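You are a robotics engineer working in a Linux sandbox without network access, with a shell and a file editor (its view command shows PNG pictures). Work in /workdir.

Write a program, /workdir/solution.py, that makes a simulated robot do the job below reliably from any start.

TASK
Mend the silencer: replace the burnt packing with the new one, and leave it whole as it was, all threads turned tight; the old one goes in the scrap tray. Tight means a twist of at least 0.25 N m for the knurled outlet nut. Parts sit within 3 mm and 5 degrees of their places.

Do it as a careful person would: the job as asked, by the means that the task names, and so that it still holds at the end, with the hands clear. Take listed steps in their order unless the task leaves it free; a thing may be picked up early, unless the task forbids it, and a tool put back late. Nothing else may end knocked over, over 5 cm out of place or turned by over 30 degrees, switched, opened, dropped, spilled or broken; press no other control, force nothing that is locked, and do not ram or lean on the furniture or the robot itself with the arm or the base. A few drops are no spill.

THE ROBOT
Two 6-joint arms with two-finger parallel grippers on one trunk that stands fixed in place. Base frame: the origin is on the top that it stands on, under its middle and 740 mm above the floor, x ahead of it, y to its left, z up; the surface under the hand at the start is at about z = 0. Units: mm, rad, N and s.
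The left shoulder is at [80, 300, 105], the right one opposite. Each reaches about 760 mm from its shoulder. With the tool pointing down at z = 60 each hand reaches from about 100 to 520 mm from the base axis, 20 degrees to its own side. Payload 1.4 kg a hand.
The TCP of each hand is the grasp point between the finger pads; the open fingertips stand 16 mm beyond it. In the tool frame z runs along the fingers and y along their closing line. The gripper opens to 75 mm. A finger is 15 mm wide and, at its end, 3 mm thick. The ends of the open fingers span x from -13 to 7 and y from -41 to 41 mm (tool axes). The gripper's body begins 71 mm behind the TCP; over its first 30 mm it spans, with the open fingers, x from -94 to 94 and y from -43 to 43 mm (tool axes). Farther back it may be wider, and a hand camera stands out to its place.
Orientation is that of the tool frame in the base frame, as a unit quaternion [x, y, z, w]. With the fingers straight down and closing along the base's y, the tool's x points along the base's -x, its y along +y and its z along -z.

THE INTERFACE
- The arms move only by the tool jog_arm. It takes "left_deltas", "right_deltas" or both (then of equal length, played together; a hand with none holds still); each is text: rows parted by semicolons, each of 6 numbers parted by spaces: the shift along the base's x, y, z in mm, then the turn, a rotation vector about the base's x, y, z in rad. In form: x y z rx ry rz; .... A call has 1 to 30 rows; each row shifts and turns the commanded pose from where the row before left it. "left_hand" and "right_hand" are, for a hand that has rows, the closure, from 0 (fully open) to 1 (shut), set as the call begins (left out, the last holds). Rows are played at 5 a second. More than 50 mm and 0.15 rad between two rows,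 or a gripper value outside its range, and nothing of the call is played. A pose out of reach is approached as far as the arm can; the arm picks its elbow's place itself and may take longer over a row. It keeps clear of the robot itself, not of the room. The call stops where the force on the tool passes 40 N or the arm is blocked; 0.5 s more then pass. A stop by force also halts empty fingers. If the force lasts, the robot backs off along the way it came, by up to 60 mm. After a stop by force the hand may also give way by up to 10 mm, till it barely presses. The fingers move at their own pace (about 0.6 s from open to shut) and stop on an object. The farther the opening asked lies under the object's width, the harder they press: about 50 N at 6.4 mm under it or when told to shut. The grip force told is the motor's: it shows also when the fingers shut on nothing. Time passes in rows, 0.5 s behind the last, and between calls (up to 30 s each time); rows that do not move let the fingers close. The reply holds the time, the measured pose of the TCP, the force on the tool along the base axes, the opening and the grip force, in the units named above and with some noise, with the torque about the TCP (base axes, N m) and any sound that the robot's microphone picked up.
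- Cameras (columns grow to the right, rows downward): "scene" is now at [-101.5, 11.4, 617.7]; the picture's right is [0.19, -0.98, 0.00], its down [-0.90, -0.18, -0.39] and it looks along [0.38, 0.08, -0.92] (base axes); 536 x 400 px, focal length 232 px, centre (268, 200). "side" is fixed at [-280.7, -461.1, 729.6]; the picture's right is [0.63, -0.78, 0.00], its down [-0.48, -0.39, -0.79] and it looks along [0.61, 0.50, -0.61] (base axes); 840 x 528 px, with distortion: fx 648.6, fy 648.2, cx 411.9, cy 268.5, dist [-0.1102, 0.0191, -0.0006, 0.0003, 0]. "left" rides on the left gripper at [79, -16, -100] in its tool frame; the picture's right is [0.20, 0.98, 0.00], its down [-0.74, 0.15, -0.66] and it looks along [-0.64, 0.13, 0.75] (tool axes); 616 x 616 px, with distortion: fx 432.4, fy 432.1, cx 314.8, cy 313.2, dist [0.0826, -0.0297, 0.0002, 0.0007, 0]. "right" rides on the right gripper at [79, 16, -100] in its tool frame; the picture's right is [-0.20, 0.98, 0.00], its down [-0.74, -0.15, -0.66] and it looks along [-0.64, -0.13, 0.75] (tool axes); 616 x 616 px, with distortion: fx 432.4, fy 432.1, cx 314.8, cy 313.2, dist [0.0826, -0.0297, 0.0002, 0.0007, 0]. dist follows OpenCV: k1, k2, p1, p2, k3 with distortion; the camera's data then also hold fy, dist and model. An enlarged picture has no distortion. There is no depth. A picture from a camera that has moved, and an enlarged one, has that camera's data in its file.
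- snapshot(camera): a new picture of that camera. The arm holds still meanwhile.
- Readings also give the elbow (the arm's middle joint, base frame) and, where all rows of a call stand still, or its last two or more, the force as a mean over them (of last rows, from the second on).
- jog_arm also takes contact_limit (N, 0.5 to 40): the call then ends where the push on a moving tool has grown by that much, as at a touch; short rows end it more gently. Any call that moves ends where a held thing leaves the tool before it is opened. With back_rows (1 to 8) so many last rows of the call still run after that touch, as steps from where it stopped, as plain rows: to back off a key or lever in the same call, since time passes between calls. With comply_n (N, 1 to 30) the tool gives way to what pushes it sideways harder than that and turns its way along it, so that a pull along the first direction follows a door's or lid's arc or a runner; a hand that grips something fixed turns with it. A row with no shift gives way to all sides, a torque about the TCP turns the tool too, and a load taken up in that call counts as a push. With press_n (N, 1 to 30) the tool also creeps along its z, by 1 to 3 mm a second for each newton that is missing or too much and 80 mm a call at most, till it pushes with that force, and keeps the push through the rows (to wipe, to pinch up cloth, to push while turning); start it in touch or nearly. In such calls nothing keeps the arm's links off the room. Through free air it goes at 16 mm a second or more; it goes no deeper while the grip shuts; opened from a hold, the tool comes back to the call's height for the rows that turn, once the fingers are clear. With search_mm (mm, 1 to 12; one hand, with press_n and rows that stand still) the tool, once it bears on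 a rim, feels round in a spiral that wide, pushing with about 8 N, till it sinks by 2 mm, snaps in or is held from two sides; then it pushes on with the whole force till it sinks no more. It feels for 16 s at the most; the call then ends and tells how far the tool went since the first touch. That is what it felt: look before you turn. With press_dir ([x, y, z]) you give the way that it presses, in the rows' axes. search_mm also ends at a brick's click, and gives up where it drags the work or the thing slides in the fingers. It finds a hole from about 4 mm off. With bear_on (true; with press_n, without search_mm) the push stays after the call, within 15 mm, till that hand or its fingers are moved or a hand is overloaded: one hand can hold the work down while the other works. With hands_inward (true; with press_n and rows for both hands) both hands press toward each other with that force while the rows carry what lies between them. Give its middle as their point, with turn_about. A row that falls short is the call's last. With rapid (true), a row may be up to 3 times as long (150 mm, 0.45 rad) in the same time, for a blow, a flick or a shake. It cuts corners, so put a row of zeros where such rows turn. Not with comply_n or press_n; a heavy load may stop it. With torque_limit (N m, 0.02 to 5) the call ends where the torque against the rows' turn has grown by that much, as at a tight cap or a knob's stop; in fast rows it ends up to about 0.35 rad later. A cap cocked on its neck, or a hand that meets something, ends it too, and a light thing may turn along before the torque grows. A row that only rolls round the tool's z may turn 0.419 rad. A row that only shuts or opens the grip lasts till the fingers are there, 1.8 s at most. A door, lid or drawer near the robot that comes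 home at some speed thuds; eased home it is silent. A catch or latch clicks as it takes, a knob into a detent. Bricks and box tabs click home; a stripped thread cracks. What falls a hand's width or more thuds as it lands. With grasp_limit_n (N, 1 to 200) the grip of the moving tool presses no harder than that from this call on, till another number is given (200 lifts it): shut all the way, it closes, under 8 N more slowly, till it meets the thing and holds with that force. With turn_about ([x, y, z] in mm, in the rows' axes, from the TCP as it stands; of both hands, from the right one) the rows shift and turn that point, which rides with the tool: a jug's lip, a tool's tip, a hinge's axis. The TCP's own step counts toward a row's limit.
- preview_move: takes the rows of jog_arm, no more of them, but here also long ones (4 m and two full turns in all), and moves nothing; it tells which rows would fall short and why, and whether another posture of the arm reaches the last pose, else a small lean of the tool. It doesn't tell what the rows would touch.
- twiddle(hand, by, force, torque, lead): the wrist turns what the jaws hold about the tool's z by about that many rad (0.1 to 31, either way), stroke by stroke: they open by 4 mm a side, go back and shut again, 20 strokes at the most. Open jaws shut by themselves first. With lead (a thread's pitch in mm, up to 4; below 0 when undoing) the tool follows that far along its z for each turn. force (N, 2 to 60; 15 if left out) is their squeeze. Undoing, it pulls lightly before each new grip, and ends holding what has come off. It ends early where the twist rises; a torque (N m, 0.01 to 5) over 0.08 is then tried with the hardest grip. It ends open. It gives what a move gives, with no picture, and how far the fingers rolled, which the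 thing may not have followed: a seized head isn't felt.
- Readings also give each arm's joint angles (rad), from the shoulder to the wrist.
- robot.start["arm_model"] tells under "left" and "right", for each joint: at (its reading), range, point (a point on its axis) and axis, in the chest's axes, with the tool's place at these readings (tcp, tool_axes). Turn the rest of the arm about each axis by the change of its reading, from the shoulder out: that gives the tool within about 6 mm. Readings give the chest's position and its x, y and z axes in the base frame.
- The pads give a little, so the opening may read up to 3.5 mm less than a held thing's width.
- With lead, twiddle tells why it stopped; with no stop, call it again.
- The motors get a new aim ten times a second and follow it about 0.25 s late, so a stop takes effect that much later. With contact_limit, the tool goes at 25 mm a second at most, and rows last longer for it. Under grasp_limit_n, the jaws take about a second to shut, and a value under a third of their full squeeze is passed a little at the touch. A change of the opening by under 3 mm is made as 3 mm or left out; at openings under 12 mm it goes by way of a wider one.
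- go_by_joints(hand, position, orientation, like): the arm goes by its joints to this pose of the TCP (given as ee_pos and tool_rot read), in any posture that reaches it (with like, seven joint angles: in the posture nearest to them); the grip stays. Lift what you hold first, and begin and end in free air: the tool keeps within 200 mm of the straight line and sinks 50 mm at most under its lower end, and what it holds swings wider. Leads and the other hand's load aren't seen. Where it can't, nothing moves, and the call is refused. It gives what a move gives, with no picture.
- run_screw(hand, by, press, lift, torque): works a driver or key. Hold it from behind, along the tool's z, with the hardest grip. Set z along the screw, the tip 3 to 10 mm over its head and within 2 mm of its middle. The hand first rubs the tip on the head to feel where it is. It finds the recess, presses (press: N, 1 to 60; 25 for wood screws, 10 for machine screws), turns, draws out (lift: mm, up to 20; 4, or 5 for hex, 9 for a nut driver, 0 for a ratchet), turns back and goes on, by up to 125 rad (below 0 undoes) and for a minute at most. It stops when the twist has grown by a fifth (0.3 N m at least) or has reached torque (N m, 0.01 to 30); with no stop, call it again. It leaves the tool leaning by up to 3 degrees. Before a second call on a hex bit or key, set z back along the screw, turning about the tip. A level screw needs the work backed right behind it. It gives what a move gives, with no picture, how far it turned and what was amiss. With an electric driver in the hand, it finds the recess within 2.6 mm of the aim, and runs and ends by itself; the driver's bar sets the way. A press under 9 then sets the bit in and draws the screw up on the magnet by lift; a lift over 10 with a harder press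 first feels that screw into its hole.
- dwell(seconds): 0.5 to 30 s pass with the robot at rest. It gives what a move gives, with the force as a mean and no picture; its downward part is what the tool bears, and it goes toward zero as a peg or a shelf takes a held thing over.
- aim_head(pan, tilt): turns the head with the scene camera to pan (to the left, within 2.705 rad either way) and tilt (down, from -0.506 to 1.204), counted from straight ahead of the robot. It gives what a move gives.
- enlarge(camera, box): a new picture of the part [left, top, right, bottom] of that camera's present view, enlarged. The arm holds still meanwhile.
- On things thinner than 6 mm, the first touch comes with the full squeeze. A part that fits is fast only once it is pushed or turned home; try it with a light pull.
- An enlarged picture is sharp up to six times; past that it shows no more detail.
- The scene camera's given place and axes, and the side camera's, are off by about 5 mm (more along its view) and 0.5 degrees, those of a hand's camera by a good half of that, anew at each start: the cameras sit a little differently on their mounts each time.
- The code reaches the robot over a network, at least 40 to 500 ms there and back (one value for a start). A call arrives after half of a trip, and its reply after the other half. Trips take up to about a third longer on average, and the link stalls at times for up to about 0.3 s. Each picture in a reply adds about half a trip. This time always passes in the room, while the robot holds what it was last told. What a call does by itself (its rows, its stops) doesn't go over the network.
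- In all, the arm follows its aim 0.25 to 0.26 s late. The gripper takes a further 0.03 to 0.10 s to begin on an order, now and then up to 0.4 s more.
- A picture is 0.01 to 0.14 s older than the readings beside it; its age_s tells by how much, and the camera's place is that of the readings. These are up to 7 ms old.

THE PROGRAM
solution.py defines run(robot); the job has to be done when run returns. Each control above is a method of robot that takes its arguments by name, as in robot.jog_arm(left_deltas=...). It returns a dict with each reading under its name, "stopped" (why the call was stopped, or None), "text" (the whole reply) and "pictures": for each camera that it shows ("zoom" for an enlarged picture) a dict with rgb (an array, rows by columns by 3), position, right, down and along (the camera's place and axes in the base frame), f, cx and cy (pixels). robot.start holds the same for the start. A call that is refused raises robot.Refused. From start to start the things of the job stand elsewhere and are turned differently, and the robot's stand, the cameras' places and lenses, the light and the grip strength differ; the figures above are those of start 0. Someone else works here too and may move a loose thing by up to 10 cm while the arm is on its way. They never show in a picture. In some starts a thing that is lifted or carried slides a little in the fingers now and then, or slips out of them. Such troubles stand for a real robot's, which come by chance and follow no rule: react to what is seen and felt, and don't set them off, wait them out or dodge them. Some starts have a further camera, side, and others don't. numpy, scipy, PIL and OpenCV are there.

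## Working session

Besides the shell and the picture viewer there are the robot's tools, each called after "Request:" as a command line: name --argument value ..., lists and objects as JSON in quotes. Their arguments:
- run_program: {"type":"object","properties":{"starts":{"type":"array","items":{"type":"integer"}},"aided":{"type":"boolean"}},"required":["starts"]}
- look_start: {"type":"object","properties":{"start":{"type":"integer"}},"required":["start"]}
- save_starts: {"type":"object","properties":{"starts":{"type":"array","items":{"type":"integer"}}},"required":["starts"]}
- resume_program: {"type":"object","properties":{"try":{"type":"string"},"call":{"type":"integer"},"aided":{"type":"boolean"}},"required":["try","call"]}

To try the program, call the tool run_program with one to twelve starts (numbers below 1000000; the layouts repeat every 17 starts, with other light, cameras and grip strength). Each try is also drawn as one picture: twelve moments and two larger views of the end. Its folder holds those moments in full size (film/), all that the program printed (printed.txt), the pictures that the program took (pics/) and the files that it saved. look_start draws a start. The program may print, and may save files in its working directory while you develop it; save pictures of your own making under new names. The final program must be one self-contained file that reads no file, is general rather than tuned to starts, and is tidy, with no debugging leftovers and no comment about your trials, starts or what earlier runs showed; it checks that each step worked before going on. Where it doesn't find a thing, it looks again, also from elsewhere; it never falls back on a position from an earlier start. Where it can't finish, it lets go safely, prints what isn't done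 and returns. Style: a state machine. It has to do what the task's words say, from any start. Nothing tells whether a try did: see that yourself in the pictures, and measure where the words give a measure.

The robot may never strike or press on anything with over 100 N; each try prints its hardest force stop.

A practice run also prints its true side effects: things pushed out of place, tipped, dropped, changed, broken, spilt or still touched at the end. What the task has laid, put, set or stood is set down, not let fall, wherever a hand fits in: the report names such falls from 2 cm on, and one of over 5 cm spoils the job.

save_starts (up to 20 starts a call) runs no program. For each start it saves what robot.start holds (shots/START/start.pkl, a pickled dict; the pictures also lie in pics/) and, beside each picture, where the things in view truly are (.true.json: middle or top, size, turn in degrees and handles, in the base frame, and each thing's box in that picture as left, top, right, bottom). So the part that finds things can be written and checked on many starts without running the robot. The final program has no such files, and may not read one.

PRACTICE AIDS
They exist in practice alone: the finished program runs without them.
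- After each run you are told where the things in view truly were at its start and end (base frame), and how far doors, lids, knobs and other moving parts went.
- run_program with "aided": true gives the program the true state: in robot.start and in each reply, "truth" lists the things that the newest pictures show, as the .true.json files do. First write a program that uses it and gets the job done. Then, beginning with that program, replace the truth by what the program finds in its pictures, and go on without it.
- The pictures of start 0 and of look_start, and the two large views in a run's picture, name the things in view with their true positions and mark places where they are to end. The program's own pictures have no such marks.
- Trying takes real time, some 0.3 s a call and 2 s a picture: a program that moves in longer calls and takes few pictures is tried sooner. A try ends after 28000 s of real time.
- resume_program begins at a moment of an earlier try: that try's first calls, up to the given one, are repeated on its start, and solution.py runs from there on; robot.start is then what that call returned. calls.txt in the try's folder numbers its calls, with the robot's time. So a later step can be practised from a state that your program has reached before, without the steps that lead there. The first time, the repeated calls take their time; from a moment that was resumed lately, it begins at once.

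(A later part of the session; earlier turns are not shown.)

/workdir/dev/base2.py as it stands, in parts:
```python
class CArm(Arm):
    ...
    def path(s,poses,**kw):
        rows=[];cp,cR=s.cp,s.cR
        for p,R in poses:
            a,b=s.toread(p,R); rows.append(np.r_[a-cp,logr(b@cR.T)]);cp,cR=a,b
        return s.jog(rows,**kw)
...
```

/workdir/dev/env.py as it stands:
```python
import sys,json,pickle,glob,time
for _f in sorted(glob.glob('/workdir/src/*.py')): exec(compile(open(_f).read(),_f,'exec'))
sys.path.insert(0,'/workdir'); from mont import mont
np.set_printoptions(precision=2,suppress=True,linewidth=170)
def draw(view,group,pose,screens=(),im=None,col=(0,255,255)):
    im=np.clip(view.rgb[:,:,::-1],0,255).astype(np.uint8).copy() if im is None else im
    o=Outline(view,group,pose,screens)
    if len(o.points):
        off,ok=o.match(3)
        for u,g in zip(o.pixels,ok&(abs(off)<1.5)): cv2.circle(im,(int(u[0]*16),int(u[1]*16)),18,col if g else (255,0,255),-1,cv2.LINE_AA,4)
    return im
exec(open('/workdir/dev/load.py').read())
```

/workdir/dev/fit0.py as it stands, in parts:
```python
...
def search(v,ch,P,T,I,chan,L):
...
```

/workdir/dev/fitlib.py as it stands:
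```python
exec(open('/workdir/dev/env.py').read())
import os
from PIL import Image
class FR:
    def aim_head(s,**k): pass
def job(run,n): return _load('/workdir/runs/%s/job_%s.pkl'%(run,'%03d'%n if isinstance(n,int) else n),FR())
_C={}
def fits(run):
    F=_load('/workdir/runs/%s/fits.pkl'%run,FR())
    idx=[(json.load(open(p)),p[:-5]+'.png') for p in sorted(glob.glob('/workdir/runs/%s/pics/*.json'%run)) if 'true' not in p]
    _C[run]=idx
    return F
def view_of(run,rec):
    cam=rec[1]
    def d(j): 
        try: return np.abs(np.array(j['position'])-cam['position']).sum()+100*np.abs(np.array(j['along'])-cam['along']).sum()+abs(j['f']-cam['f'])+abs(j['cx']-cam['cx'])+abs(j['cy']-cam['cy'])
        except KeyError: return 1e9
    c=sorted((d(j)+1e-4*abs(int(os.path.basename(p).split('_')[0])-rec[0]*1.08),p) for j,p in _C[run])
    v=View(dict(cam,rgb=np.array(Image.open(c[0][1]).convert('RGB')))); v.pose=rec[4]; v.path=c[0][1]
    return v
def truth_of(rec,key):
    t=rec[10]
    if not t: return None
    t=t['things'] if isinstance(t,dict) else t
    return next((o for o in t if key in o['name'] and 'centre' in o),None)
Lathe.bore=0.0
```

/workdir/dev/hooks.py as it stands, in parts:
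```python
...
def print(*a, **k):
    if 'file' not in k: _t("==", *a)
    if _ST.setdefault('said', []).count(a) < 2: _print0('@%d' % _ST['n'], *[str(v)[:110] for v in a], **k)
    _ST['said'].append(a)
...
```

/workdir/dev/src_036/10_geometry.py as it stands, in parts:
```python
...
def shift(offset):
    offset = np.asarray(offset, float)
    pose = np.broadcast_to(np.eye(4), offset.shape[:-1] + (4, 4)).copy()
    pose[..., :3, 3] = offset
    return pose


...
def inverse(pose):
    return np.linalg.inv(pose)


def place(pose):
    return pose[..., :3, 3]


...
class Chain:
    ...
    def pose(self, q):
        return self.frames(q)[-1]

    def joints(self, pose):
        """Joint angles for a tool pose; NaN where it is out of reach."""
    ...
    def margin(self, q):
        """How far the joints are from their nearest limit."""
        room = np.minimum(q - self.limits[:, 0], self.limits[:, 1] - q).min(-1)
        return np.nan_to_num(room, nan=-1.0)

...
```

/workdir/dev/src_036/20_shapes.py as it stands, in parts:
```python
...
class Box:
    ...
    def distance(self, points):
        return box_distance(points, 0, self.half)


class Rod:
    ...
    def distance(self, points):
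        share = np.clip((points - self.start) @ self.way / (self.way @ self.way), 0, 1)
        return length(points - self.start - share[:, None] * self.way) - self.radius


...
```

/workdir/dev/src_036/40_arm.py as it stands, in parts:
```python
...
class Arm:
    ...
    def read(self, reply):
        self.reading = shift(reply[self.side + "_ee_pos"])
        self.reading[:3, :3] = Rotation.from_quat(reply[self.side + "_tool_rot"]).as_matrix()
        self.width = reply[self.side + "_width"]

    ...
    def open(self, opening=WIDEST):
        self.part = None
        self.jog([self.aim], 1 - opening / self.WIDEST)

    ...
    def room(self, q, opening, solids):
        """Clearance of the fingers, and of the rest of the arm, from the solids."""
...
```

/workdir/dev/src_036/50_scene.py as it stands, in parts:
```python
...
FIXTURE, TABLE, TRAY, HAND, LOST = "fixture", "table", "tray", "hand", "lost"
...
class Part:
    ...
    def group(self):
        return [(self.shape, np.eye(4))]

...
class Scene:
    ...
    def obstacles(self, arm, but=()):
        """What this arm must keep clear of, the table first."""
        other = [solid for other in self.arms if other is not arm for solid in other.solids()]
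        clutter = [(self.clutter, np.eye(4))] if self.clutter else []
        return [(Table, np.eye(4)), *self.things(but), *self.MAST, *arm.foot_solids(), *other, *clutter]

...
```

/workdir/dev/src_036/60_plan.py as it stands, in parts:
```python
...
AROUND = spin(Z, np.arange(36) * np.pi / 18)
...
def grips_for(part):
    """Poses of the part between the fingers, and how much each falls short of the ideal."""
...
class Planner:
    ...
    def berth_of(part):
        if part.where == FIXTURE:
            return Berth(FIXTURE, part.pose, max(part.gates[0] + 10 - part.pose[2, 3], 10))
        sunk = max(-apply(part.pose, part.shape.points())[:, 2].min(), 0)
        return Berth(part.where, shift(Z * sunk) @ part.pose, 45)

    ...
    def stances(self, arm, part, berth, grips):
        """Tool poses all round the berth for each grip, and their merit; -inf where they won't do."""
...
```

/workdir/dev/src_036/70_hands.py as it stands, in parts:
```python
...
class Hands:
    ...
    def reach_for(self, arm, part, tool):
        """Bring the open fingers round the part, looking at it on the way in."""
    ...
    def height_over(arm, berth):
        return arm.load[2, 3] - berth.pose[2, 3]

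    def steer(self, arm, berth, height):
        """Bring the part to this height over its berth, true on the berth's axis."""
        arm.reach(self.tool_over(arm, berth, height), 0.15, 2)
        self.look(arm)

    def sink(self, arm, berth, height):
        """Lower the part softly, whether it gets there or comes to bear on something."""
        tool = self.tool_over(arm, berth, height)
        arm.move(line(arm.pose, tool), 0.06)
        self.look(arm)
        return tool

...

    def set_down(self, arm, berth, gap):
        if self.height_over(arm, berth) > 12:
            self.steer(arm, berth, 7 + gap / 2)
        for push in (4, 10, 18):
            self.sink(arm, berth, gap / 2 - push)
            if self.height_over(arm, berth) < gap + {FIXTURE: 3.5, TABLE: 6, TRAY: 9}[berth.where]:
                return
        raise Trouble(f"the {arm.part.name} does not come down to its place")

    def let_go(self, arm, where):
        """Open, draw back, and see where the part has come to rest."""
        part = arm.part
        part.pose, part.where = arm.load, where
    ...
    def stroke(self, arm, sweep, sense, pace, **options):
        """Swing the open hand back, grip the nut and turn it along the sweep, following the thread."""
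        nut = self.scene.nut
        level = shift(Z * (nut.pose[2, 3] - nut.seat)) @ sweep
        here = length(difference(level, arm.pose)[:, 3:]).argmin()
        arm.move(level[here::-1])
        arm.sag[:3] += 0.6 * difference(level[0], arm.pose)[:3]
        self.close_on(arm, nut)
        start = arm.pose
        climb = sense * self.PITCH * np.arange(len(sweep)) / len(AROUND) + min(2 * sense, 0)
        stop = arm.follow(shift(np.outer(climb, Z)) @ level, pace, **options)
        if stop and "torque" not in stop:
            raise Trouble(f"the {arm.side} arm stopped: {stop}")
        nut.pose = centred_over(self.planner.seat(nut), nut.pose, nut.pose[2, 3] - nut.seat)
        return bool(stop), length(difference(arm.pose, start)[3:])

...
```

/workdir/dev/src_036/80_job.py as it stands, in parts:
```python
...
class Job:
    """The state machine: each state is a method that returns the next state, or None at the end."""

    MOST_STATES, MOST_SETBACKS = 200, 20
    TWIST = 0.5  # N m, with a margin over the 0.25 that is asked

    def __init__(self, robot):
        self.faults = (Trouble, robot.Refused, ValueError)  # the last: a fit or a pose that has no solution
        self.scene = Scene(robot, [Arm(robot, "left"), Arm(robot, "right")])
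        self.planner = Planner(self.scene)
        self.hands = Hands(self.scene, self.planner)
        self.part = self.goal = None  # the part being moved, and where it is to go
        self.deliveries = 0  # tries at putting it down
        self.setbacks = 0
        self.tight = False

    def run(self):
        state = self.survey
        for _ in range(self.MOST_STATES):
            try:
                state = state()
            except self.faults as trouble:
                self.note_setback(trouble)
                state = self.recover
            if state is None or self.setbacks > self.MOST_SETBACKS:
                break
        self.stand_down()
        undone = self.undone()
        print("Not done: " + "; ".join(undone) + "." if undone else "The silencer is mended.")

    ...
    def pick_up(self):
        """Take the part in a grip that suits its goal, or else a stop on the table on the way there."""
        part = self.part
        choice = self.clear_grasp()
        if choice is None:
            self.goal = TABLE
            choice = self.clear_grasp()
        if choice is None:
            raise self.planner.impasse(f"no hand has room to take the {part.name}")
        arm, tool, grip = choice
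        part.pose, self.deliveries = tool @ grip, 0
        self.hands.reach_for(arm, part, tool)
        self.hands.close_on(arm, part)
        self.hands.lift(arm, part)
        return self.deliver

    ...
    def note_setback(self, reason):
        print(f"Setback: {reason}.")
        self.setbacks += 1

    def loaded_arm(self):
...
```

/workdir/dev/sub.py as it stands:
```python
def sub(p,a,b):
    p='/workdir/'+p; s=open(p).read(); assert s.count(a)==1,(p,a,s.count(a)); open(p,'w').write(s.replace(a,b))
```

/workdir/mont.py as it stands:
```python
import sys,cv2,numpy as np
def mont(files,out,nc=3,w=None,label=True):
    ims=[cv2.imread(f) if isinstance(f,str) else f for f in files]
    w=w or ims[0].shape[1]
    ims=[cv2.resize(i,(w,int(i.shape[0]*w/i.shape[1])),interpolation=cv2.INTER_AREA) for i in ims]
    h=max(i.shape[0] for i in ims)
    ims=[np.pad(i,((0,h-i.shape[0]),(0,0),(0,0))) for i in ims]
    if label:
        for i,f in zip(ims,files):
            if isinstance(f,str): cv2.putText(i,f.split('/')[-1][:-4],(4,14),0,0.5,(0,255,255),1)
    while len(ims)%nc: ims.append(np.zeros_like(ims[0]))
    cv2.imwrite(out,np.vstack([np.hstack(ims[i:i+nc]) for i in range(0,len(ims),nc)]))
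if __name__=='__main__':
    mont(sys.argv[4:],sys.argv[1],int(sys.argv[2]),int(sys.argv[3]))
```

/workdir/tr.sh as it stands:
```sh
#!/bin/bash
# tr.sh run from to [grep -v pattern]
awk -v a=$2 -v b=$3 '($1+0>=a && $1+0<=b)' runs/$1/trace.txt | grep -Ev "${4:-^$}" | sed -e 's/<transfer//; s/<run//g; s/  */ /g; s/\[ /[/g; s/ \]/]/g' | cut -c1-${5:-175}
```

Request:
run_program --starts '[268,266]' --aided true

```text
start 268: the program ran to its end; ended at 793 s after 445 calls; force stops 0; side effects: none; picture: runs/043_start268/film.png
truly, at the start (base frame, mm): new packing middle [330.0, -246.0, 25.0], turned -87.0 degrees; silencer can middle [290.0, -100.0, 59.0], turned -90.0 degrees; silencer end cap middle [290.0, -100.0, 106.0], turned -90.0 degrees; knurled outlet nut middle [290.0, -100.0, 124.0], turned -90.0 degrees; scrap tray top [300.0, 160.0, 4.0], turned -90.0 degrees; scrap tray middle [300.0, 160.0, 18.0], turned -90.0 degrees; leaflet middle [644.0, 176.0, 133.0], turned -83.0 degrees; spray can middle [710.0, 500.0, 105.0], turned -114.0 degrees
truly, at the end (base frame, mm): new packing middle [291.0, -100.0, 59.0], turned -79.0 degrees; silencer can middle [291.0, -100.0, 59.0], turned -84.0 degrees; silencer end cap middle [290.0, -100.0, 106.0], turned -84.0 degrees; knurled outlet nut middle [290.0, -100.0, 125.0], turned -69.0 degrees; burnt packing middle [306.0, 158.0, 39.0], turned -49.0 degrees; scrap tray top [300.0, 160.0, 4.0], turned -90.0 degrees; scrap tray middle [300.0, 160.0, 18.0], turned -90.0 degrees
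@145 Setback: the can does not come down to its place.
@157 Setback: the can does not come down to its place.
@445 The silencer is mended.

start 266: the program ran to its end; ended at 1333 s after 1104 calls; force stops 0; side effects: silencer nut on the floor; picture: runs/043_start266/film.png
truly, at the start (base frame, mm): new packing middle [31.0, -109.0, 25.0], turned 69.0 degrees; silencer can middle [240.0, 0.0, 59.0], turned -90.0 degrees; silencer end cap middle [240.0, 0.0, 106.0], turned -90.0 degrees; knurled outlet nut middle [240.0, 0.0, 124.0], turned -90.0 degrees; scrap tray top [250.0, 260.0, 4.0], turned -90.0 degrees; leaflet middle [571.0, 217.0, 133.0], turned -99.0 degrees; scrap tray middle [250.0, 260.0, 18.0], turned -90.0 degrees; anti-seize tin middle [660.0, -580.0, 35.0], turned -67.0 degrees; spray can middle [660.0, 600.0, 105.0], turned -114.0 degrees
truly, at the end (base frame, mm): new packing middle [31.0, -109.0, 25.0], turned 69.0 degrees; silencer can middle [240.0, 0.0, 59.0], turned -90.0 degrees; silencer end cap middle [240.0, 0.0, 106.0], turned -90.0 degrees; knurled outlet nut middle [-1813.0, -2541.0, -719.0], turned 28.0 degrees; scrap tray top [250.0, 260.0, 4.0], turned -90.0 degrees; scrap tray middle [250.0, 260.0, 18.0], turned -90.0 degrees
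@107 Setback: the left arm stopped: stopped in row 7 (left hand): the held thing left the tool; the commanded pose 
@161 Setback: not found: nut.
@210 Setback: not found: nut.
@1104 Not done: the new packing is not in its place; the nut is not in its place; the burnt packing is not in the sc
```

```bash
cd /workdir && cp dev/solution_036.txt solution.py; ls runs | tail -2
```

```text
043_start266
043_start268
```

```bash
cd /workdir && ./tr.sh 043_start266 100 110 'fit Fix' 210; echo; ./tr.sh 043_start268 136 146 'fit Fix' 200
```

```text
100 232.3 l stroke<unscrew_nut n28 d [2.6 0.6 -0.1] p [240.4 4.3 143.] lag [-0.8 -0.4 -1.1 -0. 0.1 -0.3] F [-0.3 -0.5 0.7] Tz -0.01 w 58.8 
101 233.5 l shut<close_on<stroke n2 d [0. 0. 0.] c1.00 {'grasp_limit_n': 60} p [240.1 4.4 142.9] lag [-0.5 -0.5 -1. -0.2 0. -0.4] F [-0.3 2.2 -0.6] Tz -0.02 w 39.2 
102 239.7 l stroke<unscrew_nut n28 d [-2.5 -0.5 -0.3] p [237.1 2.5 143.] lag [-0.2 -0.2 -1.6 0.3 0.5 0.4] F [0.4 0.3 0.9] Tz -0.01 w 39.2 
103 240.9 l comes_away<unscrew_nut n3 d [0. 0. 8.] p [237. 3.3 148.4] lag [-0.1 -1. 1. 0.1 0.4 0.3] F [-0.2 1.7 -1.4] Tz -0.03 w 39.2 
104 242.1 l reach<lift<unscrew_nut n3 d [-0. 0.1 13.] p [237. 3.7 161.8] lag [-0.1 -1.4 0.6 0.1 0.4 0.2] F [-0.7 1.4 -1.] Tz -0.05 w 39.2 
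105 242.1 fit nut measure_grip<look<lift s0.97 n76 at [238.5 4.2 149.7] tilt 1.1 d [-0.6 -0.3 0.3 0.1 -1.2 0.] nut[240, 1, 150]/1
105 242.1 == deliver nut table 
106 244.7 l travel<put<deliver n17 d [134. 207.1 -31.8] p [243.6 16. 189.8] lag [0. 0. 0. 0. 0. 0.] F [-1.4 0.5 -0.2] Tz -0.01 w 0.0 !! ['heard: thud', 'stopped in row 7 (left hand): the held thing left the too
107 246.1 l travel<put<deliver n4 d [-7.3 -12.4 -28.4] p [238.1 3.9 161.2] lag [-1.4 -0.3 0.4 0.2 -0.1 -0.1] F [-0.3 0.6 0.3] Tz -0.04 w 0.0 !! ['heard: thud']
107 246.1 == Setback: the left arm stopped: stopped in row 7 (left hand): the held thing left the tool; the commanded pose is now the measured one.
107 246.1 == recover nut table 
108 246.9 l recover n1 d [0. 0. 0.] p [238.2 4. 161.2] lag [-1.5 -0.4 0.4 0.2 -0.1 -0.1] F [-0.2 0.9 -0.3] Tz -0.01 w 0.0 
109 248.1 l open<shed<recover n1 d [0. 0. 0.] c0.00 p [238.4 3.9 160.7] lag [-1.7 -0.3 0.9 0.2 -0.1 -0.1] F [-0.4 0. -0.3] Tz -0.02 w 74.9 
110 248.8 l open<recover n1 d [0. 0. 0.] c0.00 p [238.4 3.9 160.7] lag [-1.7 -0.3 0.9 0.2 -0.1 -0.1] F [-0.1 1.6 0.1] Tz 0.00 w 74.9 

136 287.5 r travel<put<deliver n18 d [-145.5 135.7 -106.1] p [148.8 34.6 100.6] lag [0.7 6.6 6.1 1.7 -0.6 0.4] F [0.5 -0.4 -0.3] Tz -0.05 w 57.3 
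137 287.5 fit can measure_grip<look<put s0.82 n164 at [148.4 33.5 82.5] tilt 1.1 d [0.1 0.1 -0.1 -0.1 0.1 -0.] can[149, 34, 77]/2 cap[148, 36, 124]/2
138 290.0 r reach<steer<set_down n8 d [-4.1 2.3 -31.] p [144.5 36.8 70.3] lag [0.9 6.7 5.9 2. -0.2 -0.2] F [-0.1 0.5 -0.4] Tz 0.02 w 57.3 
139 290.0 fit can measure_grip<look<steer s0.84 n164 at [144.1 36.1 51.9] tilt 0.5 d [-0. -0. 0. 0. 0. -0.] can[146, 35, 46]/2 cap[145, 37, 93]/2
140 292.7 r sink<set_down<put n9 d [-0.1 -0.1 -11.2] p [145.4 44.4 69.5] lag [-0.3 -1.2 -4.2 -0.6 0.3 0.1] F [0.6 -0.8 3.4] Tz 0.00 w 57.3 
141 292.7 fit can measure_grip<look<sink s0.84 n164 at [145.3 44.2 51.4] tilt 1.0 d [-0.1 -0.5 0.1 -1.5 0.3 -0.] can[147, 44, 46]/1 cap[146, 45, 93]/1
142 297.2 r sink<set_down<put n18 d [0.1 0. -6.5] p [146.3 50.1 69.5] lag [-1.2 -7.1 -10.4 -2.4 0.6 -0.] F [0.1 -0.2 3.5] Tz -0.05 w 57.1 
143 297.2 fit can measure_grip<look<sink s0.85 n164 at [146.2 50. 51.4] tilt 1.0 d [-0.2 -0.7 0.1 -3.1 0.5 -0.] can[147, 49, 46]/1 cap[146, 51, 93]/1
144 303.7 r sink<set_down<put n28 d [0. -0.2 -8.7] p [147.9 54.6 69.1] lag [-2.9 -12.1 -18. -4.1 0.9 0.2] F [-0.8 1. 2.9] Tz -0.04 w 57.0 
145 303.7 fit can measure_grip<look<sink s0.84 n166 at [147.4 55.2 51.1] tilt 1.2 d [-0.3 -0.9 0.1 -4.6 0.8 0.] can[148, 55, 45]/1 cap[148, 55, 92]/1
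145 303.7 == Setback: the can does not come down to its place.
145 303.7 == recover can table 
146 304.8 r recover n1 d [0. 0. 0.] p [147.9 54.6 69.1] lag [-2.9 -12.1 -18. -4.1 0.9 0.2] F [-0.6 1. 3.4] Tz -0.04 w 57.0 
146 304.8 == deliver can table 
```

```bash
cd /workdir
python3 - <<'EOF'
import re,glob,numpy as np
num=r'\[([^\]]*)\]'
tot={}
for f in sorted(glob.glob('runs/*/trace.txt')):
    T=open(f).read()
    if 'DROP' in T or int(f[5:8])<20: continue
    L=T.split('\n'); last=None; tool=None
    for i,l in enumerate(L):
        m=re.search(r'^\s*(\d+) .* [lr] (\S+) n\d+ d .* p '+num,l)
        if m: tool=np.array(m.group(3).split(),float); who=m.group(2)
        if 'left the tool' in l and '!!' in l: print(f[5:17],l[:4],'OUT',who,[x for x in L[max(0,i-25):i] if '== deliver' in x or '== pick_up' in x or '== tighten' in x or '== unscrew' in x][-1:])
        m=re.search(r'fit (\w+) measure_grip<look<(\w+) s(\S+) n\d+ at '+num+r' tilt \S+ d '+num,l)
        if m:
            if m.group(2)=='put': tot[m.group(1)]=tot.get(m.group(1),0)+1
            d=np.array(m.group(5).split(),float)
            if float(m.group(3))>0.65 and np.linalg.norm(d[:3])>3.5 and who.startswith(('travel','reach<lift','reach<steer<set')): print(f[5:17],l[:4],m.group(1),who[:12],d)
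print(tot)
EOF
```

```text
021_start0/t 222  new reach<lift<p [-3.7  0.8  0.  -0.1 -0.1 -0.3]
022_start11/ 128  can travel<put<d [-0.9 -0.3 -4.2  0.6 -0.9 -0. ]
024_start11/ 349  nut travel<put<d [-1.4  1.8 -3.9 -2.6 -1.4 -0. ]
024_start9/t 113  nut travel<put<d [-0.5 -0.1 -8.  -0.  -0.3  0. ]
026_start42/ 105  nut travel<put<d [-0.1  0.1 -8.   3.2 -3.9 -0. ]
026_start43/ 192  old reach<steer< [ 2.  -1.3 10.2  0.1 -5.3 -1. ]
026_start45/ 236  new reach<lift<p [-10.5   0.8   0.4   0.    0.5   0.1]
026_start50/  91  nut travel<put<d [-0.3 -0.3 -7.5 -2.5 -4.   0.1]
026_start50/ 232  can travel<put<d [ 0.1  0.2 -5.6 -0.5 -0.1 -0. ]
043_start266 106  OUT travel<put<deliver ['105 242.1 == deliver nut table ']
{'nut': 87, 'can': 67, 'old': 44, 'new': 36}
```

```bash
cd /workdir && python3 - <<'EOF'
import re,glob,numpy as np
num=r'\[([^\]]*)\]'
D={}
for f in sorted(glob.glob('runs/*/trace.txt')):
    if int(f[5:8])<24: continue
    first=False
    for l in open(f):
        m=re.search(r'^\s*(\d+) .* [lr] (\S+) n\d+ d .* p '+num,l)
        if m: tool=np.array(m.group(3).split(),float); who=m.group(2); first|=who.startswith('shut')
        m=re.search(r'fit nut measure_grip<look<lift s(\S+) n\d+ at '+num,l)
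        if m and first:
            first=False; d=tool-np.array(m.group(2).split(),float); D.setdefault((f[5:8],'core' if 'unscrew' in who else 'table'),[]).append((round(d[2],1),round(np.hypot(*d[:2]),1)))
for k,v in D.items():
    v=np.array(v); print(k,len(v),'below TCP',np.percentile(v[:,0],[0,50,100]).round(1),'aside',np.percentile(v[:,1],[0,50,100]).round(1))
EOF
./tr.sh 043_start268 341 362 'fit Fix|share' 150 | grep -v "Tra\|old\|new" | head -24
```

```text
('024', 'core') 8 below TCP [ 9.9 10.7 11.3] aside [1.8 2.3 4.3]
('024', 'table') 8 below TCP [ 9.2 10.2 10.8] aside [2.  2.8 4.3]
('026', 'core') 12 below TCP [ 9.6 11.  11.3] aside [0.6 2.2 6.8]
('026', 'table') 11 below TCP [ 9.1  9.6 10.7] aside [1.3 3.5 4.4]
('028', 'table') 64 below TCP [ 6.9 10.1 12.5] aside [0.5 3.3 7. ]
('030', 'table') 50 below TCP [ 5.8  9.5 12. ] aside [1.  3.3 9.5]
('031', 'core') 1 below TCP [10.6 10.6 10.6] aside [2.3 2.3 2.3]
('031', 'table') 1 below TCP [10. 10. 10.] aside [3.1 3.1 3.1]
('043', 'core') 2 below TCP [12.1 12.1 12.2] aside [1.6 3.  4.4]
('043', 'table') 1 below TCP [9.2 9.2 9.2] aside [3.1 3.1 3.1]
341 552.9 r reach<lift<pick_up n1 d [1.1 -1.3 4.7] p [305.1 -443. 32.9] lag [0.3 -1.1 1.9 -0.2 -0.3 0.1] F [3.3 -3.2 0.8] Tz 0.05 w 39.3 
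342 552.9 fit nut measure_grip<look<lift s0.86 n86 at [307.7 -444.6 23.7] tilt 1.4 d [0.8 -0.5 0.8 -0.3 -0. -0.] nut[310, -445, 24]/0
343 554.9 r reach<lift<pick_up n6 d [-0.5 0. 30.] p [303.7 -443.3 61.8] lag [1.1 -0.7 2.6 -0.1 -0.5 -0.] F [-0.5 0.3 -3.5] Tz -0.03 w 39.3 
344 554.9 fit nut measure_grip<look<lift s0.84 n86 at [306.4 -445.1 52.3] tilt 1.8 d [0.5 -0.4 -0.4 -0.2 -0.2 0.] nut[308, -445, 53]/0
344 554.9 == deliver nut fixture 
345 560.7 r travel<put<deliver n25 d [-22.5 335.1 97.] p [287.9 -103.5 160.7] lag [0.4 -0.1 0.2 -0.3 0.1 0.1] F [-1.2 -1.8 -1.1] Tz 0.01 w 39.3 
346 560.7 fit nut measure_grip<look<put s0.84 n86 at [290.8 -100.9 150.6] tilt 0.6 d [-0.2 0. 0.1 0.1 -0.1 0.] nut[291, -100, 151]/1
347 561.8 r reach<steer<pass_gate n1 d [-0.6 0.5 -2.3] p [287.1 -103.3 159.4] lag [0.6 0.7 -0.6 -0.4 0.5 0.1] F [0.4 0.9 -0.8] Tz 0.01 w 39.3 
348 561.8 fit nut measure_grip<look<steer s0.80 n86 at [289.8 -100.1 149.6] tilt 0.2 d [-0.2 -0. 0.1 -0.1 0. -0.] nut[290, -100, 150]/2
349 563.0 r reach<steer<pass_gate n2 d [0.5 0.3 -4.3] p [287.7 -102.2 156.2] lag [0.4 -0.1 -1.8 -0.2 0.2 -0.] F [0.4 0.2 0.9] Tz -0.01 w 39.3 
350 563.0 fit nut measure_grip<look<steer s0.79 n86 at [290.3 -99.2 146.6] tilt 0.3 d [-0. -0. 0. -0.1 0.1 0.] nut[290, -99, 147]/2
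351 564.4 r reach<steer<pass_gate n2 d [-0.1 -0.6 -4.4] p [287.8 -103.7 149.3] lag [0.1 0.7 0.7 -0. 0. 0.2] F [3.7 2.5 1.3] Tz 0.04 w 39.2 
352 564.4 fit nut measure_grip<look<steer s0.79 n86 at [289.5 -101.2 139.6] tilt 1.2 d [-0.4 -0.3 0.3 -0.6 0.8 0.] nut[289, -100, 139]/2
353 566.8 r sink<pass_gate<put n8 d [0.6 0.1 -12.6] p [287.3 -103.2 140.] lag [0.8 0.4 -2.4 -0.1 -0.1 0.] F [0.7 -0.2 1.8] Tz -0.02 w 39.3 
354 566.8 fit nut measure_grip<look<sink s0.83 n66 at [289. -100.6 131.4] tilt 0.8 d [-0.6 -0.4 0.6 -0.4 0.5 0.] nut[290, -100, 131]/0
355 568.1 r open<let_go<put n1 d [0. 0. 0.] c0.22 p [287.3 -103.1 139.6] lag [0.8 0.3 -2. -0.1 -0.1 0.] F [-0.2 -0.5 1.4] Tz 0.00 w 59.4 
356 569.2 r back_off<let_go<put n3 d [-6.4 -5.5 28.6] p [282.3 -107.9 164.] lag [-0.3 -0.2 2.3 0. -0.2 -0.1] F [1.1 0. -0.2] Tz 0.00 w 59.4 
357 569.2 fit nut sight<let_go<put s1.00 n73 at [288.9 -100.9 131.9] tilt 0.8 d [-0.1 -0.3 0.5 0.1 0.1 -0.] nut[290, -100, 131]/0
357 569.2 == survey nut fixture 
358 574.4 r travel<rest<survey n21 d [-93. -369.3 59.] p [181. -484. 226.8] lag [-1.3 -0.7 1.2 0.1 0. -0.2] F [0.1 -1.5 0.9] Tz 0.06 w 59.4 
361 574.4 == tighten_nut nut fixture 
362 575.9 r open<reach_for<reach_for_nut n1 d [0. 0. 0.] c0.22 p [181. -484. 226.9] lag [-1.3 -0.7 1.1 0.1 0. -0.2] F [0.4 0.5 -0.2] Tz 0.01 w 59.4 
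```

```bash
cd /workdir && cat > /tmp/e.py <<'EOF'
import sys; sys.path.insert(0,'dev')
from sub import sub
sub('src/70_hands.py','''        """Swing the open hand back, grip the nut and turn it along the sweep, following the thread."""
        nut = self.scene.nut
        level = shift(Z * (nut.pose[2, 3] - nut.seat)) @ sweep
''','''        """Swing the open hand back, grip the nut and turn it along the sweep, following the thread.

        Undoing, each stroke begins at the seat's level, so that the nut comes off deep between the fingers.
        """
        nut = self.scene.nut
        height = nut.pose[2, 3] - nut.seat
        level = shift(Z * (height if sense < 0 else max(height - self.scene.THREAD, 0))) @ sweep
''')
sub('src/70_hands.py','''    def set_down(self, arm, berth, gap):
        if self.height_over(arm, berth) > 12:
            self.steer(arm, berth, 7 + gap / 2)
        for push in (4, 10, 18):
            self.sink(arm, berth, gap / 2 - push)
            if self.height_over(arm, berth) < gap + {FIXTURE: 3.5, TABLE: 6, TRAY: 9}[berth.where]:
                return
''','''    def set_down(self, arm, berth, gap):
        """Lower the part until it is seen to be down or, away from the fixture, sinks no further."""
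        if self.height_over(arm, berth) > 12:
            self.steer(arm, berth, 7 + gap / 2)
        height = np.inf
        for push in (4, 10, 18):
            self.sink(arm, berth, gap / 2 - push)
            before, height = height, self.height_over(arm, berth) - gap
            bears = berth.where != FIXTURE and before - 1 < height < 14
            if bears or height < {FIXTURE: 3.5, TABLE: 6, TRAY: 9}[berth.where]:
                return
''')
sub('src/80_job.py','''        part.pose, self.deliveries = tool @ grip, 0
        self.hands.reach_for(arm, part, tool)
''','''        part.pose, self.deliveries = tool @ grip, 0
        if part.flat and part.where == TABLE:
            tool = shift(-1.5 * Z) @ tool  # fingertips right down, for all the hold there is
        self.hands.reach_for(arm, part, tool)
''')
sub('src/80_job.py','''    MOST_STATES, MOST_SETBACKS = 200, 20
''','''    MOST_STATES, MOST_SETBACKS, MOST_ALIKE = 200, 20, 6
''')
sub('src/80_job.py','''        self.setbacks = 0
''','''        self.setbacks = []
''')
sub('src/80_job.py','''            if state is None or self.setbacks > self.MOST_SETBACKS:
''','''            if state is None or self.hopeless():
''')
sub('src/80_job.py','''        self.setbacks += 1
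''','''        self.setbacks.append(str(reason))

    def hopeless(self):
        alike = max(map(self.setbacks.count, self.setbacks), default=0)
        return len(self.setbacks) > self.MOST_SETBACKS or alike > self.MOST_ALIKE
''')
EOF
python3 /tmp/e.py && grep -n "setbacks" dev/*.py
echo "[('flip',),('nut','travel',1,0.25),('nut','travel',2,0.8),('flip',),('nut','travel',1,0.5),('nut','travel',2,0.45),('can','travel',1,0.6),('nut','travel',1,0.15),('none',),('none',)]" > dev/cases.txt; rm -rf /tmp/cases; mkdir /tmp/cases; ./build.sh dev/hooks.py dev/drop.py
```

```text
2026 solution.py
```

Request:
run_program --starts '[76,77,78,79,80,81,82,83,268,266]' --aided true

```text
start 76: the program ran to its end; ended at 1073 s after 542 calls; force stops 0; side effects: none; picture: runs/044_start76/film.png
truly, at the start (base frame, mm): new packing middle [251.0, -120.0, 25.0], turned 8.0 degrees; silencer can middle [290.0, 50.0, 59.0], turned -90.0 degrees; silencer end cap middle [290.0, 50.0, 106.0], turned -90.0 degrees; knurled outlet nut middle [290.0, 50.0, 124.0], turned -90.0 degrees; scrap tray top [300.0, 310.0, 4.0], turned -90.0 degrees; scrap tray middle [300.0, 310.0, 18.0], turned -90.0 degrees; leaflet middle [575.0, 235.0, 133.0], turned -104.0 degrees; anti-seize tin middle [710.0, -530.0, 35.0], turned -67.0 degrees
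truly, at the end (base frame, mm): new packing middle [290.0, 49.0, 59.0], turned -118.0 degrees; silencer can middle [290.0, 50.0, 59.0], turned -93.0 degrees; silencer end cap middle [290.0, 50.0, 106.0], turned -98.0 degrees; knurled outlet nut middle [290.0, 50.0, 125.0], turned 45.0 degrees; burnt packing middle [305.0, 306.0, 39.0], turned -20.0 degrees; scrap tray top [300.0, 310.0, 4.0], turned -90.0 degrees; scrap tray middle [300.0, 310.0, 18.0], turned -90.0 degrees
case ('nut', 'travel', 1, 0.25)
drop [337. 117. 160.]
@107 Setback: the left arm stopped: the held thing left the tool.
@385 Setback: the nut spins freely on its seat, so it has to be turned over.
@542 The silencer is mended.

start 77: the program ran to its end; ended at 647 s after 354 calls; force stops 0; side effects: none; picture: runs/044_start77/film.png
truly, at the start (base frame, mm): new packing middle [149.0, -213.0, 25.0], turned 7.0 degrees; silencer can middle [290.0, -50.0, 59.0], turned -90.0 degrees; silencer end cap middle [290.0, -50.0, 106.0], turned -90.0 degrees; knurled outlet nut middle [290.0, -50.0, 124.0], turned -90.0 degrees; scrap tray top [300.0, 210.0, 4.0], turned -90.0 degrees; scrap tray middle [300.0, 210.0, 18.0], turned -90.0 degrees; leaflet middle [581.0, 194.0, 133.0], turned -87.0 degrees; spray can middle [710.0, 550.0, 105.0], turned -114.0 degrees
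truly, at the end (base frame, mm): new packing middle [290.0, -49.0, 59.0], turned -124.0 degrees; silencer can middle [290.0, -49.0, 59.0], turned -100.0 degrees; silencer end cap middle [290.0, -49.0, 106.0], turned -101.0 degrees; knurled outlet nut middle [276.0, -102.0, 15.0], turned 73.0 degrees; burnt packing middle [307.0, 208.0, 39.0], turned -45.0 degrees; scrap tray top [300.0, 210.0, 4.0], turned -90.0 degrees; scrap tray middle [300.0, 210.0, 18.0], turned -90.0 degrees
case ('nut', 'travel', 2, 0.8)
drop [307. -72. 169.]
@314 Setback: the right arm stopped: the held thing left the tool.
@324 Setback: no hand has room to take the nut.
@329 Setback: no hand has room to take the nut.
@354 Not done: the nut is not in its place; the nut has not been tightened.

start 78: the program ran to its end; ended at 476 s after 275 calls; force stops 0; side effects: none; picture: runs/044_start78/film.png
truly, at the start (base frame, mm): new packing middle [215.0, 27.0, 25.0], turned -2.0 degrees; silencer can middle [290.0, 0.0, 59.0], turned -90.0 degrees; silencer end cap middle [290.0, 0.0, 106.0], turned -90.0 degrees; knurled outlet nut middle [290.0, 0.0, 124.0], turned -90.0 degrees; scrap tray top [300.0, 260.0, 4.0], turned -90.0 degrees; scrap tray middle [300.0, 260.0, 18.0], turned -90.0 degrees; leaflet middle [592.0, 109.0, 133.0], turned -78.0 degrees; anti-seize tin middle [710.0, -580.0, 35.0], turned -67.0 degrees; spray can middle [710.0, 600.0, 105.0], turned -114.0 degrees
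truly, at the end (base frame, mm): new packing middle [291.0, 0.0, 59.0], turned 159.0 degrees; silencer can middle [419.0, 202.0, 28.0], turned 52.0 degrees; silencer end cap middle [455.0, 173.0, 28.0], turned 52.0 degrees; knurled outlet nut middle [334.0, -197.0, 9.0], turned -71.0 degrees; burnt packing middle [306.0, 255.0, 39.0], turned -35.0 degrees; scrap tray top [300.0, 260.0, 4.0], turned -90.0 degrees; scrap tray middle [300.0, 260.0, 18.0], turned -90.0 degrees
case ('can', 'travel', 1, 0.6)
drop [387. 269. 143.]
@148 Setback: the left arm stopped: the held thing left the tool.
@239 Setback: no hand has room to take the can.
@245 Setback: no hand has room to take the can.
@275 Not done: the can is not in its place; the nut is not in its place; the nut has not been tightened.

start 79: the program ran to its end; ended at 855 s after 458 calls; force stops 0; side effects: none; picture: runs/044_start79/film.png
truly, at the start (base frame, mm): new packing middle [31.0, -109.0, 25.0], turned 69.0 degrees; silencer can middle [240.0, 0.0, 59.0], turned -90.0 degrees; silencer end cap middle [240.0, 0.0, 106.0], turned -90.0 degrees; knurled outlet nut middle [240.0, 0.0, 124.0], turned -90.0 degrees; scrap tray top [250.0, 260.0, 4.0], turned -90.0 degrees; leaflet middle [571.0, 217.0, 133.0], turned -99.0 degrees; scrap tray middle [250.0, 260.0, 18.0], turned -90.0 degrees; anti-seize tin middle [660.0, -580.0, 35.0], turned -67.0 degrees; spray can middle [660.0, 600.0, 105.0], turned -114.0 degrees
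truly, at the end (base frame, mm): new packing middle [240.0, 1.0, 59.0], turned -110.0 degrees; silencer can middle [241.0, 1.0, 59.0], turned -89.0 degrees; silencer end cap middle [240.0, 0.0, 106.0], turned -91.0 degrees; knurled outlet nut middle [240.0, 0.0, 125.0], turned -128.0 degrees; burnt packing middle [258.0, 254.0, 39.0], turned -5.0 degrees; scrap tray top [250.0, 260.0, 4.0], turned -90.0 degrees; scrap tray middle [250.0, 260.0, 18.0], turned -90.0 degrees
case ('nut', 'travel', 2, 0.45)
drop [385. 270. 110.]
@327 Setback: the left arm stopped: the held thing left the tool.
@458 The silencer is mended.

start 80: the program ran to its end; ended at 515 s after 328 calls; force stops 0; side effects: none; picture: runs/044_start80/film.png
truly, at the start (base frame, mm): new packing middle [379.0, -182.0, 25.0], turned -124.0 degrees; silencer can middle [290.0, -50.0, 59.0], turned -90.0 degrees; silencer end cap middle [290.0, -50.0, 106.0], turned -90.0 degrees; knurled outlet nut middle [290.0, -50.0, 124.0], turned -90.0 degrees; scrap tray top [300.0, 210.0, 4.0], turned -90.0 degrees; scrap tray middle [300.0, 210.0, 18.0], turned -90.0 degrees; leaflet middle [593.0, 139.0, 133.0], turned -80.0 degrees; spray can middle [710.0, 550.0, 105.0], turned -114.0 degrees
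truly, at the end (base frame, mm): new packing middle [290.0, -49.0, 59.0], turned -71.0 degrees; silencer can middle [290.0, -49.0, 59.0], turned -114.0 degrees; silencer end cap middle [290.0, -50.0, 106.0], turned -115.0 degrees; knurled outlet nut middle [296.0, -109.0, 15.0], turned 26.0 degrees; burnt packing middle [307.0, 206.0, 39.0], turned -42.0 degrees; scrap tray top [300.0, 210.0, 4.0], turned -90.0 degrees; scrap tray middle [300.0, 210.0, 18.0], turned -90.0 degrees
case ('nut', 'travel', 1, 0.15)
drop [318. -82. 152.]
@116 Setback: the right arm stopped: the held thing left the tool.
@298 Setback: no hand has room to take the nut.
@303 Setback: no hand has room to take the nut.
@328 Not done: the nut is not in its place; the nut has not been tightened.

start 81: the program ran to its end; ended at 611 s after 287 calls; force stops 0; side effects: none; picture: runs/044_start81/film.png
truly, at the start (base frame, mm): new packing middle [330.0, -246.0, 25.0], turned -87.0 degrees; silencer can middle [290.0, -100.0, 59.0], turned -90.0 degrees; silencer end cap middle [290.0, -100.0, 106.0], turned -90.0 degrees; knurled outlet nut middle [290.0, -100.0, 124.0], turned -90.0 degrees; scrap tray top [300.0, 160.0, 4.0], turned -90.0 degrees; scrap tray middle [300.0, 160.0, 18.0], turned -90.0 degrees; leaflet middle [644.0, 176.0, 133.0], turned -83.0 degrees; spray can middle [710.0, 500.0, 105.0], turned -114.0 degrees
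truly, at the end (base frame, mm): new packing middle [330.0, -246.0, 25.0], turned -87.0 degrees; silencer can middle [290.0, -100.0, 59.0], turned -90.0 degrees; silencer end cap middle [290.0, -100.0, 106.0], turned -90.0 degrees; knurled outlet nut middle [290.0, -100.0, 124.0], turned -37.0 degrees; scrap tray top [300.0, 160.0, 4.0], turned -90.0 degrees; scrap tray middle [300.0, 160.0, 18.0], turned -90.0 degrees
case ('flip',)
@287 Not done: the new packing is not in its place; the burnt packing is not in the scrap tray.

start 82: the program ran to its end; ended at 720 s after 412 calls; force stops 0; side effects: none; picture: runs/044_start82/film.png
truly, at the start (base frame, mm): new packing middle [116.0, -115.0, 25.0], turned -109.0 degrees; silencer can middle [240.0, 0.0, 59.0], turned -90.0 degrees; silencer end cap middle [240.0, 0.0, 106.0], turned -90.0 degrees; knurled outlet nut middle [240.0, 0.0, 124.0], turned -90.0 degrees; scrap tray top [250.0, 260.0, 4.0], turned -90.0 degrees; leaflet middle [521.0, 292.0, 133.0], turned -75.0 degrees; scrap tray middle [250.0, 260.0, 18.0], turned -90.0 degrees; anti-seize tin middle [660.0, -580.0, 35.0], turned -67.0 degrees; spray can middle [660.0, 600.0, 105.0], turned -114.0 degrees
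truly, at the end (base frame, mm): 
case ('none',)
@412 The silencer is mended.

start 83: the program ran to its end; ended at 874 s after 473 calls; force stops 0; side effects: none; picture: runs/044_start83/film.png
truly, at the start (base frame, mm): new packing middle [410.0, -169.0, 25.0], turned -64.0 degrees; silencer can middle [290.0, -50.0, 59.0], turned -90.0 degrees; silencer end cap middle [290.0, -50.0, 106.0], turned -90.0 degrees; knurled outlet nut middle [290.0, -50.0, 124.0], turned -90.0 degrees; scrap tray top [300.0, 210.0, 4.0], turned -90.0 degrees; leaflet middle [549.0, 301.0, 133.0], turned -88.0 degrees; scrap tray middle [300.0, 210.0, 18.0], turned -90.0 degrees; spray can middle [710.0, 550.0, 105.0], turned -114.0 degrees
truly, at the end (base frame, mm): new packing middle [290.0, -51.0, 59.0], turned -55.0 degrees; silencer can middle [290.0, -49.0, 59.0], turned -87.0 degrees; silencer end cap middle [290.0, -50.0, 106.0], turned -91.0 degrees; knurled outlet nut middle [290.0, -50.0, 125.0], turned -15.0 degrees; burnt packing middle [302.0, 207.0, 39.0], turned -26.0 degrees; scrap tray top [300.0, 210.0, 4.0], turned -90.0 degrees; scrap tray middle [300.0, 210.0, 18.0], turned -90.0 degrees; leaflet middle [549.0, 301.0, 133.0], turned -88.0 degrees
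case ('nut', 'travel', 1, 0.5)
drop [ 357. -183.  125.]
@129 Setback: the right arm stopped: the held thing left the tool.
@341 Setback: the nut is not where it was.
@473 The silencer is mended.

start 268: the program ran to its end; ended at 616 s after 317 calls; force stops 0; side effects: none; picture: runs/044_start268/film.png
truly, at the start (base frame, mm): new packing middle [330.0, -246.0, 25.0], turned -87.0 degrees; silencer can middle [290.0, -100.0, 59.0], turned -90.0 degrees; silencer end cap middle [290.0, -100.0, 106.0], turned -90.0 degrees; knurled outlet nut middle [290.0, -100.0, 124.0], turned -90.0 degrees; scrap tray top [300.0, 160.0, 4.0], turned -90.0 degrees; scrap tray middle [300.0, 160.0, 18.0], turned -90.0 degrees; leaflet middle [644.0, 176.0, 133.0], turned -83.0 degrees; spray can middle [710.0, 500.0, 105.0], turned -114.0 degrees
truly, at the end (base frame, mm): new packing middle [330.0, -246.0, 25.0], turned -87.0 degrees; silencer can middle [290.0, -100.0, 59.0], turned -90.0 degrees; silencer end cap middle [290.0, -100.0, 106.0], turned -90.0 degrees; knurled outlet nut middle [290.0, -100.0, 124.0], turned -131.0 degrees; scrap tray top [300.0, 160.0, 4.0], turned -90.0 degrees; scrap tray middle [300.0, 160.0, 18.0], turned -90.0 degrees
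case ('flip',)
@155 Setback: the nut is not where it was.
@317 Not done: the new packing is not in its place; the burnt packing is not in the scrap tray.

start 266: the program ran to its end; ended at 757 s after 454 calls; force stops 0; side effects: none; picture: runs/044_start266/film.png
truly, at the start (base frame, mm): new packing middle [31.0, -109.0, 25.0], turned 69.0 degrees; silencer can middle [240.0, 0.0, 59.0], turned -90.0 degrees; silencer end cap middle [240.0, 0.0, 106.0], turned -90.0 degrees; knurled outlet nut middle [240.0, 0.0, 124.0], turned -90.0 degrees; scrap tray top [250.0, 260.0, 4.0], turned -90.0 degrees; leaflet middle [571.0, 217.0, 133.0], turned -99.0 degrees; scrap tray middle [250.0, 260.0, 18.0], turned -90.0 degrees; anti-seize tin middle [660.0, -580.0, 35.0], turned -67.0 degrees; spray can middle [660.0, 600.0, 105.0], turned -114.0 degrees
truly, at the end (base frame, mm): new packing middle [241.0, 0.0, 59.0], turned -95.0 degrees; silencer can middle [241.0, 0.0, 59.0], turned -89.0 degrees; silencer end cap middle [240.0, 0.0, 106.0], turned -92.0 degrees; knurled outlet nut middle [240.0, 0.0, 125.0], turned -67.0 degrees; burnt packing middle [253.0, 258.0, 39.0], turned -4.0 degrees; scrap tray top [250.0, 260.0, 4.0], turned -90.0 degrees; scrap tray middle [250.0, 260.0, 18.0], turned -90.0 degrees
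case ('none',)
@202 Setback: the right arm stopped: right hand out of reach, approached as far as the arm can.
@454 The silencer is mended.
```

```bash
cd /workdir && cp dev/solution_036.txt solution.py; ls runs | tail -1
```

```text
044_start83
```

```bash
cd /workdir
cat > dev/why.py <<'EOF'
exec(open('/workdir/dev/fitlib.py').read())
for a in sys.argv[1:]:
    run,name=a.split(':'); n=sorted(glob.glob('/workdir/runs/%s/job_*.pkl'%run))[-2][-7:-4]; J=job(run,n); s=J.scene; P=J.planner; P.shunned.clear(); part=getattr(s,name)
    b=P.berth_of(part); print(run,n,part.where,place(b.pose),'axis',b.pose[:3,2],'clutter',s.clutter.distance(place(b.pose)[None]))
    grips,costs=grips_for(part)
    for arm in s.arms:
        tools=b.pose@AROUND@inverse(grips)[:,None]; backed=tools@shift(-Z*part.approach)
        q=arm.joints(np.array([tools,backed,shift(Z*b.lift)@tools])); able=(arm.margin(q).min(0)>0.07)&(np.abs(q[...,4]).max(0)<1.25)
        m=P.stances(arm,part,b,grips)[1]; print(' ',arm.side,'able',able.sum(),'ok',np.isfinite(m).sum())
        if not able.any(): continue
        f,bd=np.min(arm.room(q[:2,able],part.opening,s.obstacles(arm,[part])),1); k=np.argsort(-np.minimum(f,bd-8))[:2]
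        for i in k:
            qq=q[:2,able][:,i]; t=tools[able][i]
            print('    z',t[:3,2],'fingers %.1f body %.1f'%(f[i],bd[i]),[(type(o[0]).__name__,np.min(arm.room(qq,part.opening,[o]),1).round(1).tolist()) for o in s.obstacles(arm,[part]) if (np.min(arm.room(qq,part.opening,[o]),1)<[3,8]).any()])
EOF
python3 dev/why.py 044_start77:nut 044_start80:nut 044_start78:can; python3 mont.py view/a.png 3 400 $(for s in 77 80 78; do ls runs/044_start$s/pics/*zoom.png | tail -$([ $s = 78 ] && echo 3 || echo 1) | head -1; done)
```

```text
044_start77 349 table [ 284.42 -103.18    8.57] axis [-0.01 -0.    1.  ] clutter [231.69]
  left able 242 ok 0
    z [ 0.38  0.21 -0.9 ] fingers -1.5 body 6.6 [('type', [1.5, 30.0]), ('Fixture', [-1.5, 6.6])]
    z [ 0.41  0.15 -0.9 ] fingers -1.6 body 9.4 [('type', [1.6, 30.0]), ('Fixture', [-1.6, 9.4]), ('Lathe', [-1.2, 19.3])]
  right able 329 ok 0
    z [ 0.36  0.61 -0.7 ] fingers -0.9 body 10.0 [('type', [0.8, 10.0]), ('Fixture', [-0.9, 30.0])]
    z [ 0.46  0.54 -0.7 ] fingers -0.9 body 9.9 [('type', [0.9, 9.9]), ('Fixture', [-0.9, 30.0])]
044_start80 323 table [ 308.07 -116.6     8.44] axis [-0.01  0.    1.  ] clutter [238.3]
  left able 206 ok 0
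    z [ 0.4   0.14 -0.9 ] fingers -1.4 body 9.1 [('type', [1.4, 30.0]), ('Fixture', [-1.4, 21.8]), ('Lathe', [2.7, 9.1]), ('Lathe', [-1.1, 10.3])]
    z [ 0.23  0.13 -0.96] fingers -1.8 body 6.9 [('type', [1.8, 30.0]), ('Fixture', [-1.8, 22.4]), ('Lathe', [3.4, 6.9]), ('Lathe', [0.3, 7.8])]
  right able 320 ok 0
    z [ 0.25  0.66 -0.71] fingers -0.8 body 12.4 [('type', [0.8, 12.4]), ('Fixture', [-0.8, 30.0])]
    z [ 0.13  0.69 -0.71] fingers -0.8 body 12.5 [('type', [0.8, 12.5]), ('Fixture', [-0.8, 30.0])]
044_start78 269 table [419.76 194.79  29.19] axis [ 0.78 -0.63  0.  ] clutter [51.15]
  left able 20 ok 0
    z [ 0.41  0.65 -0.64] fingers -7.0 body 6.1 [('type', [-7.0, 22.2]), ('Clutter', [22.5, 6.1])]
    z [ 0.33  0.55 -0.76] fingers -9.2 body -3.9 [('type', [-9.2, 30.0]), ('Clutter', [17.5, -3.9])]
  right able 369 ok 0
    z [ 0.25  0.44 -0.86] fingers 1.7 body 19.1 [('type', [1.7, 30.0])]
    z [ 0.25  0.44 -0.86] fingers 1.7 body 30.0 [('type', [1.7, 30.0])]
```

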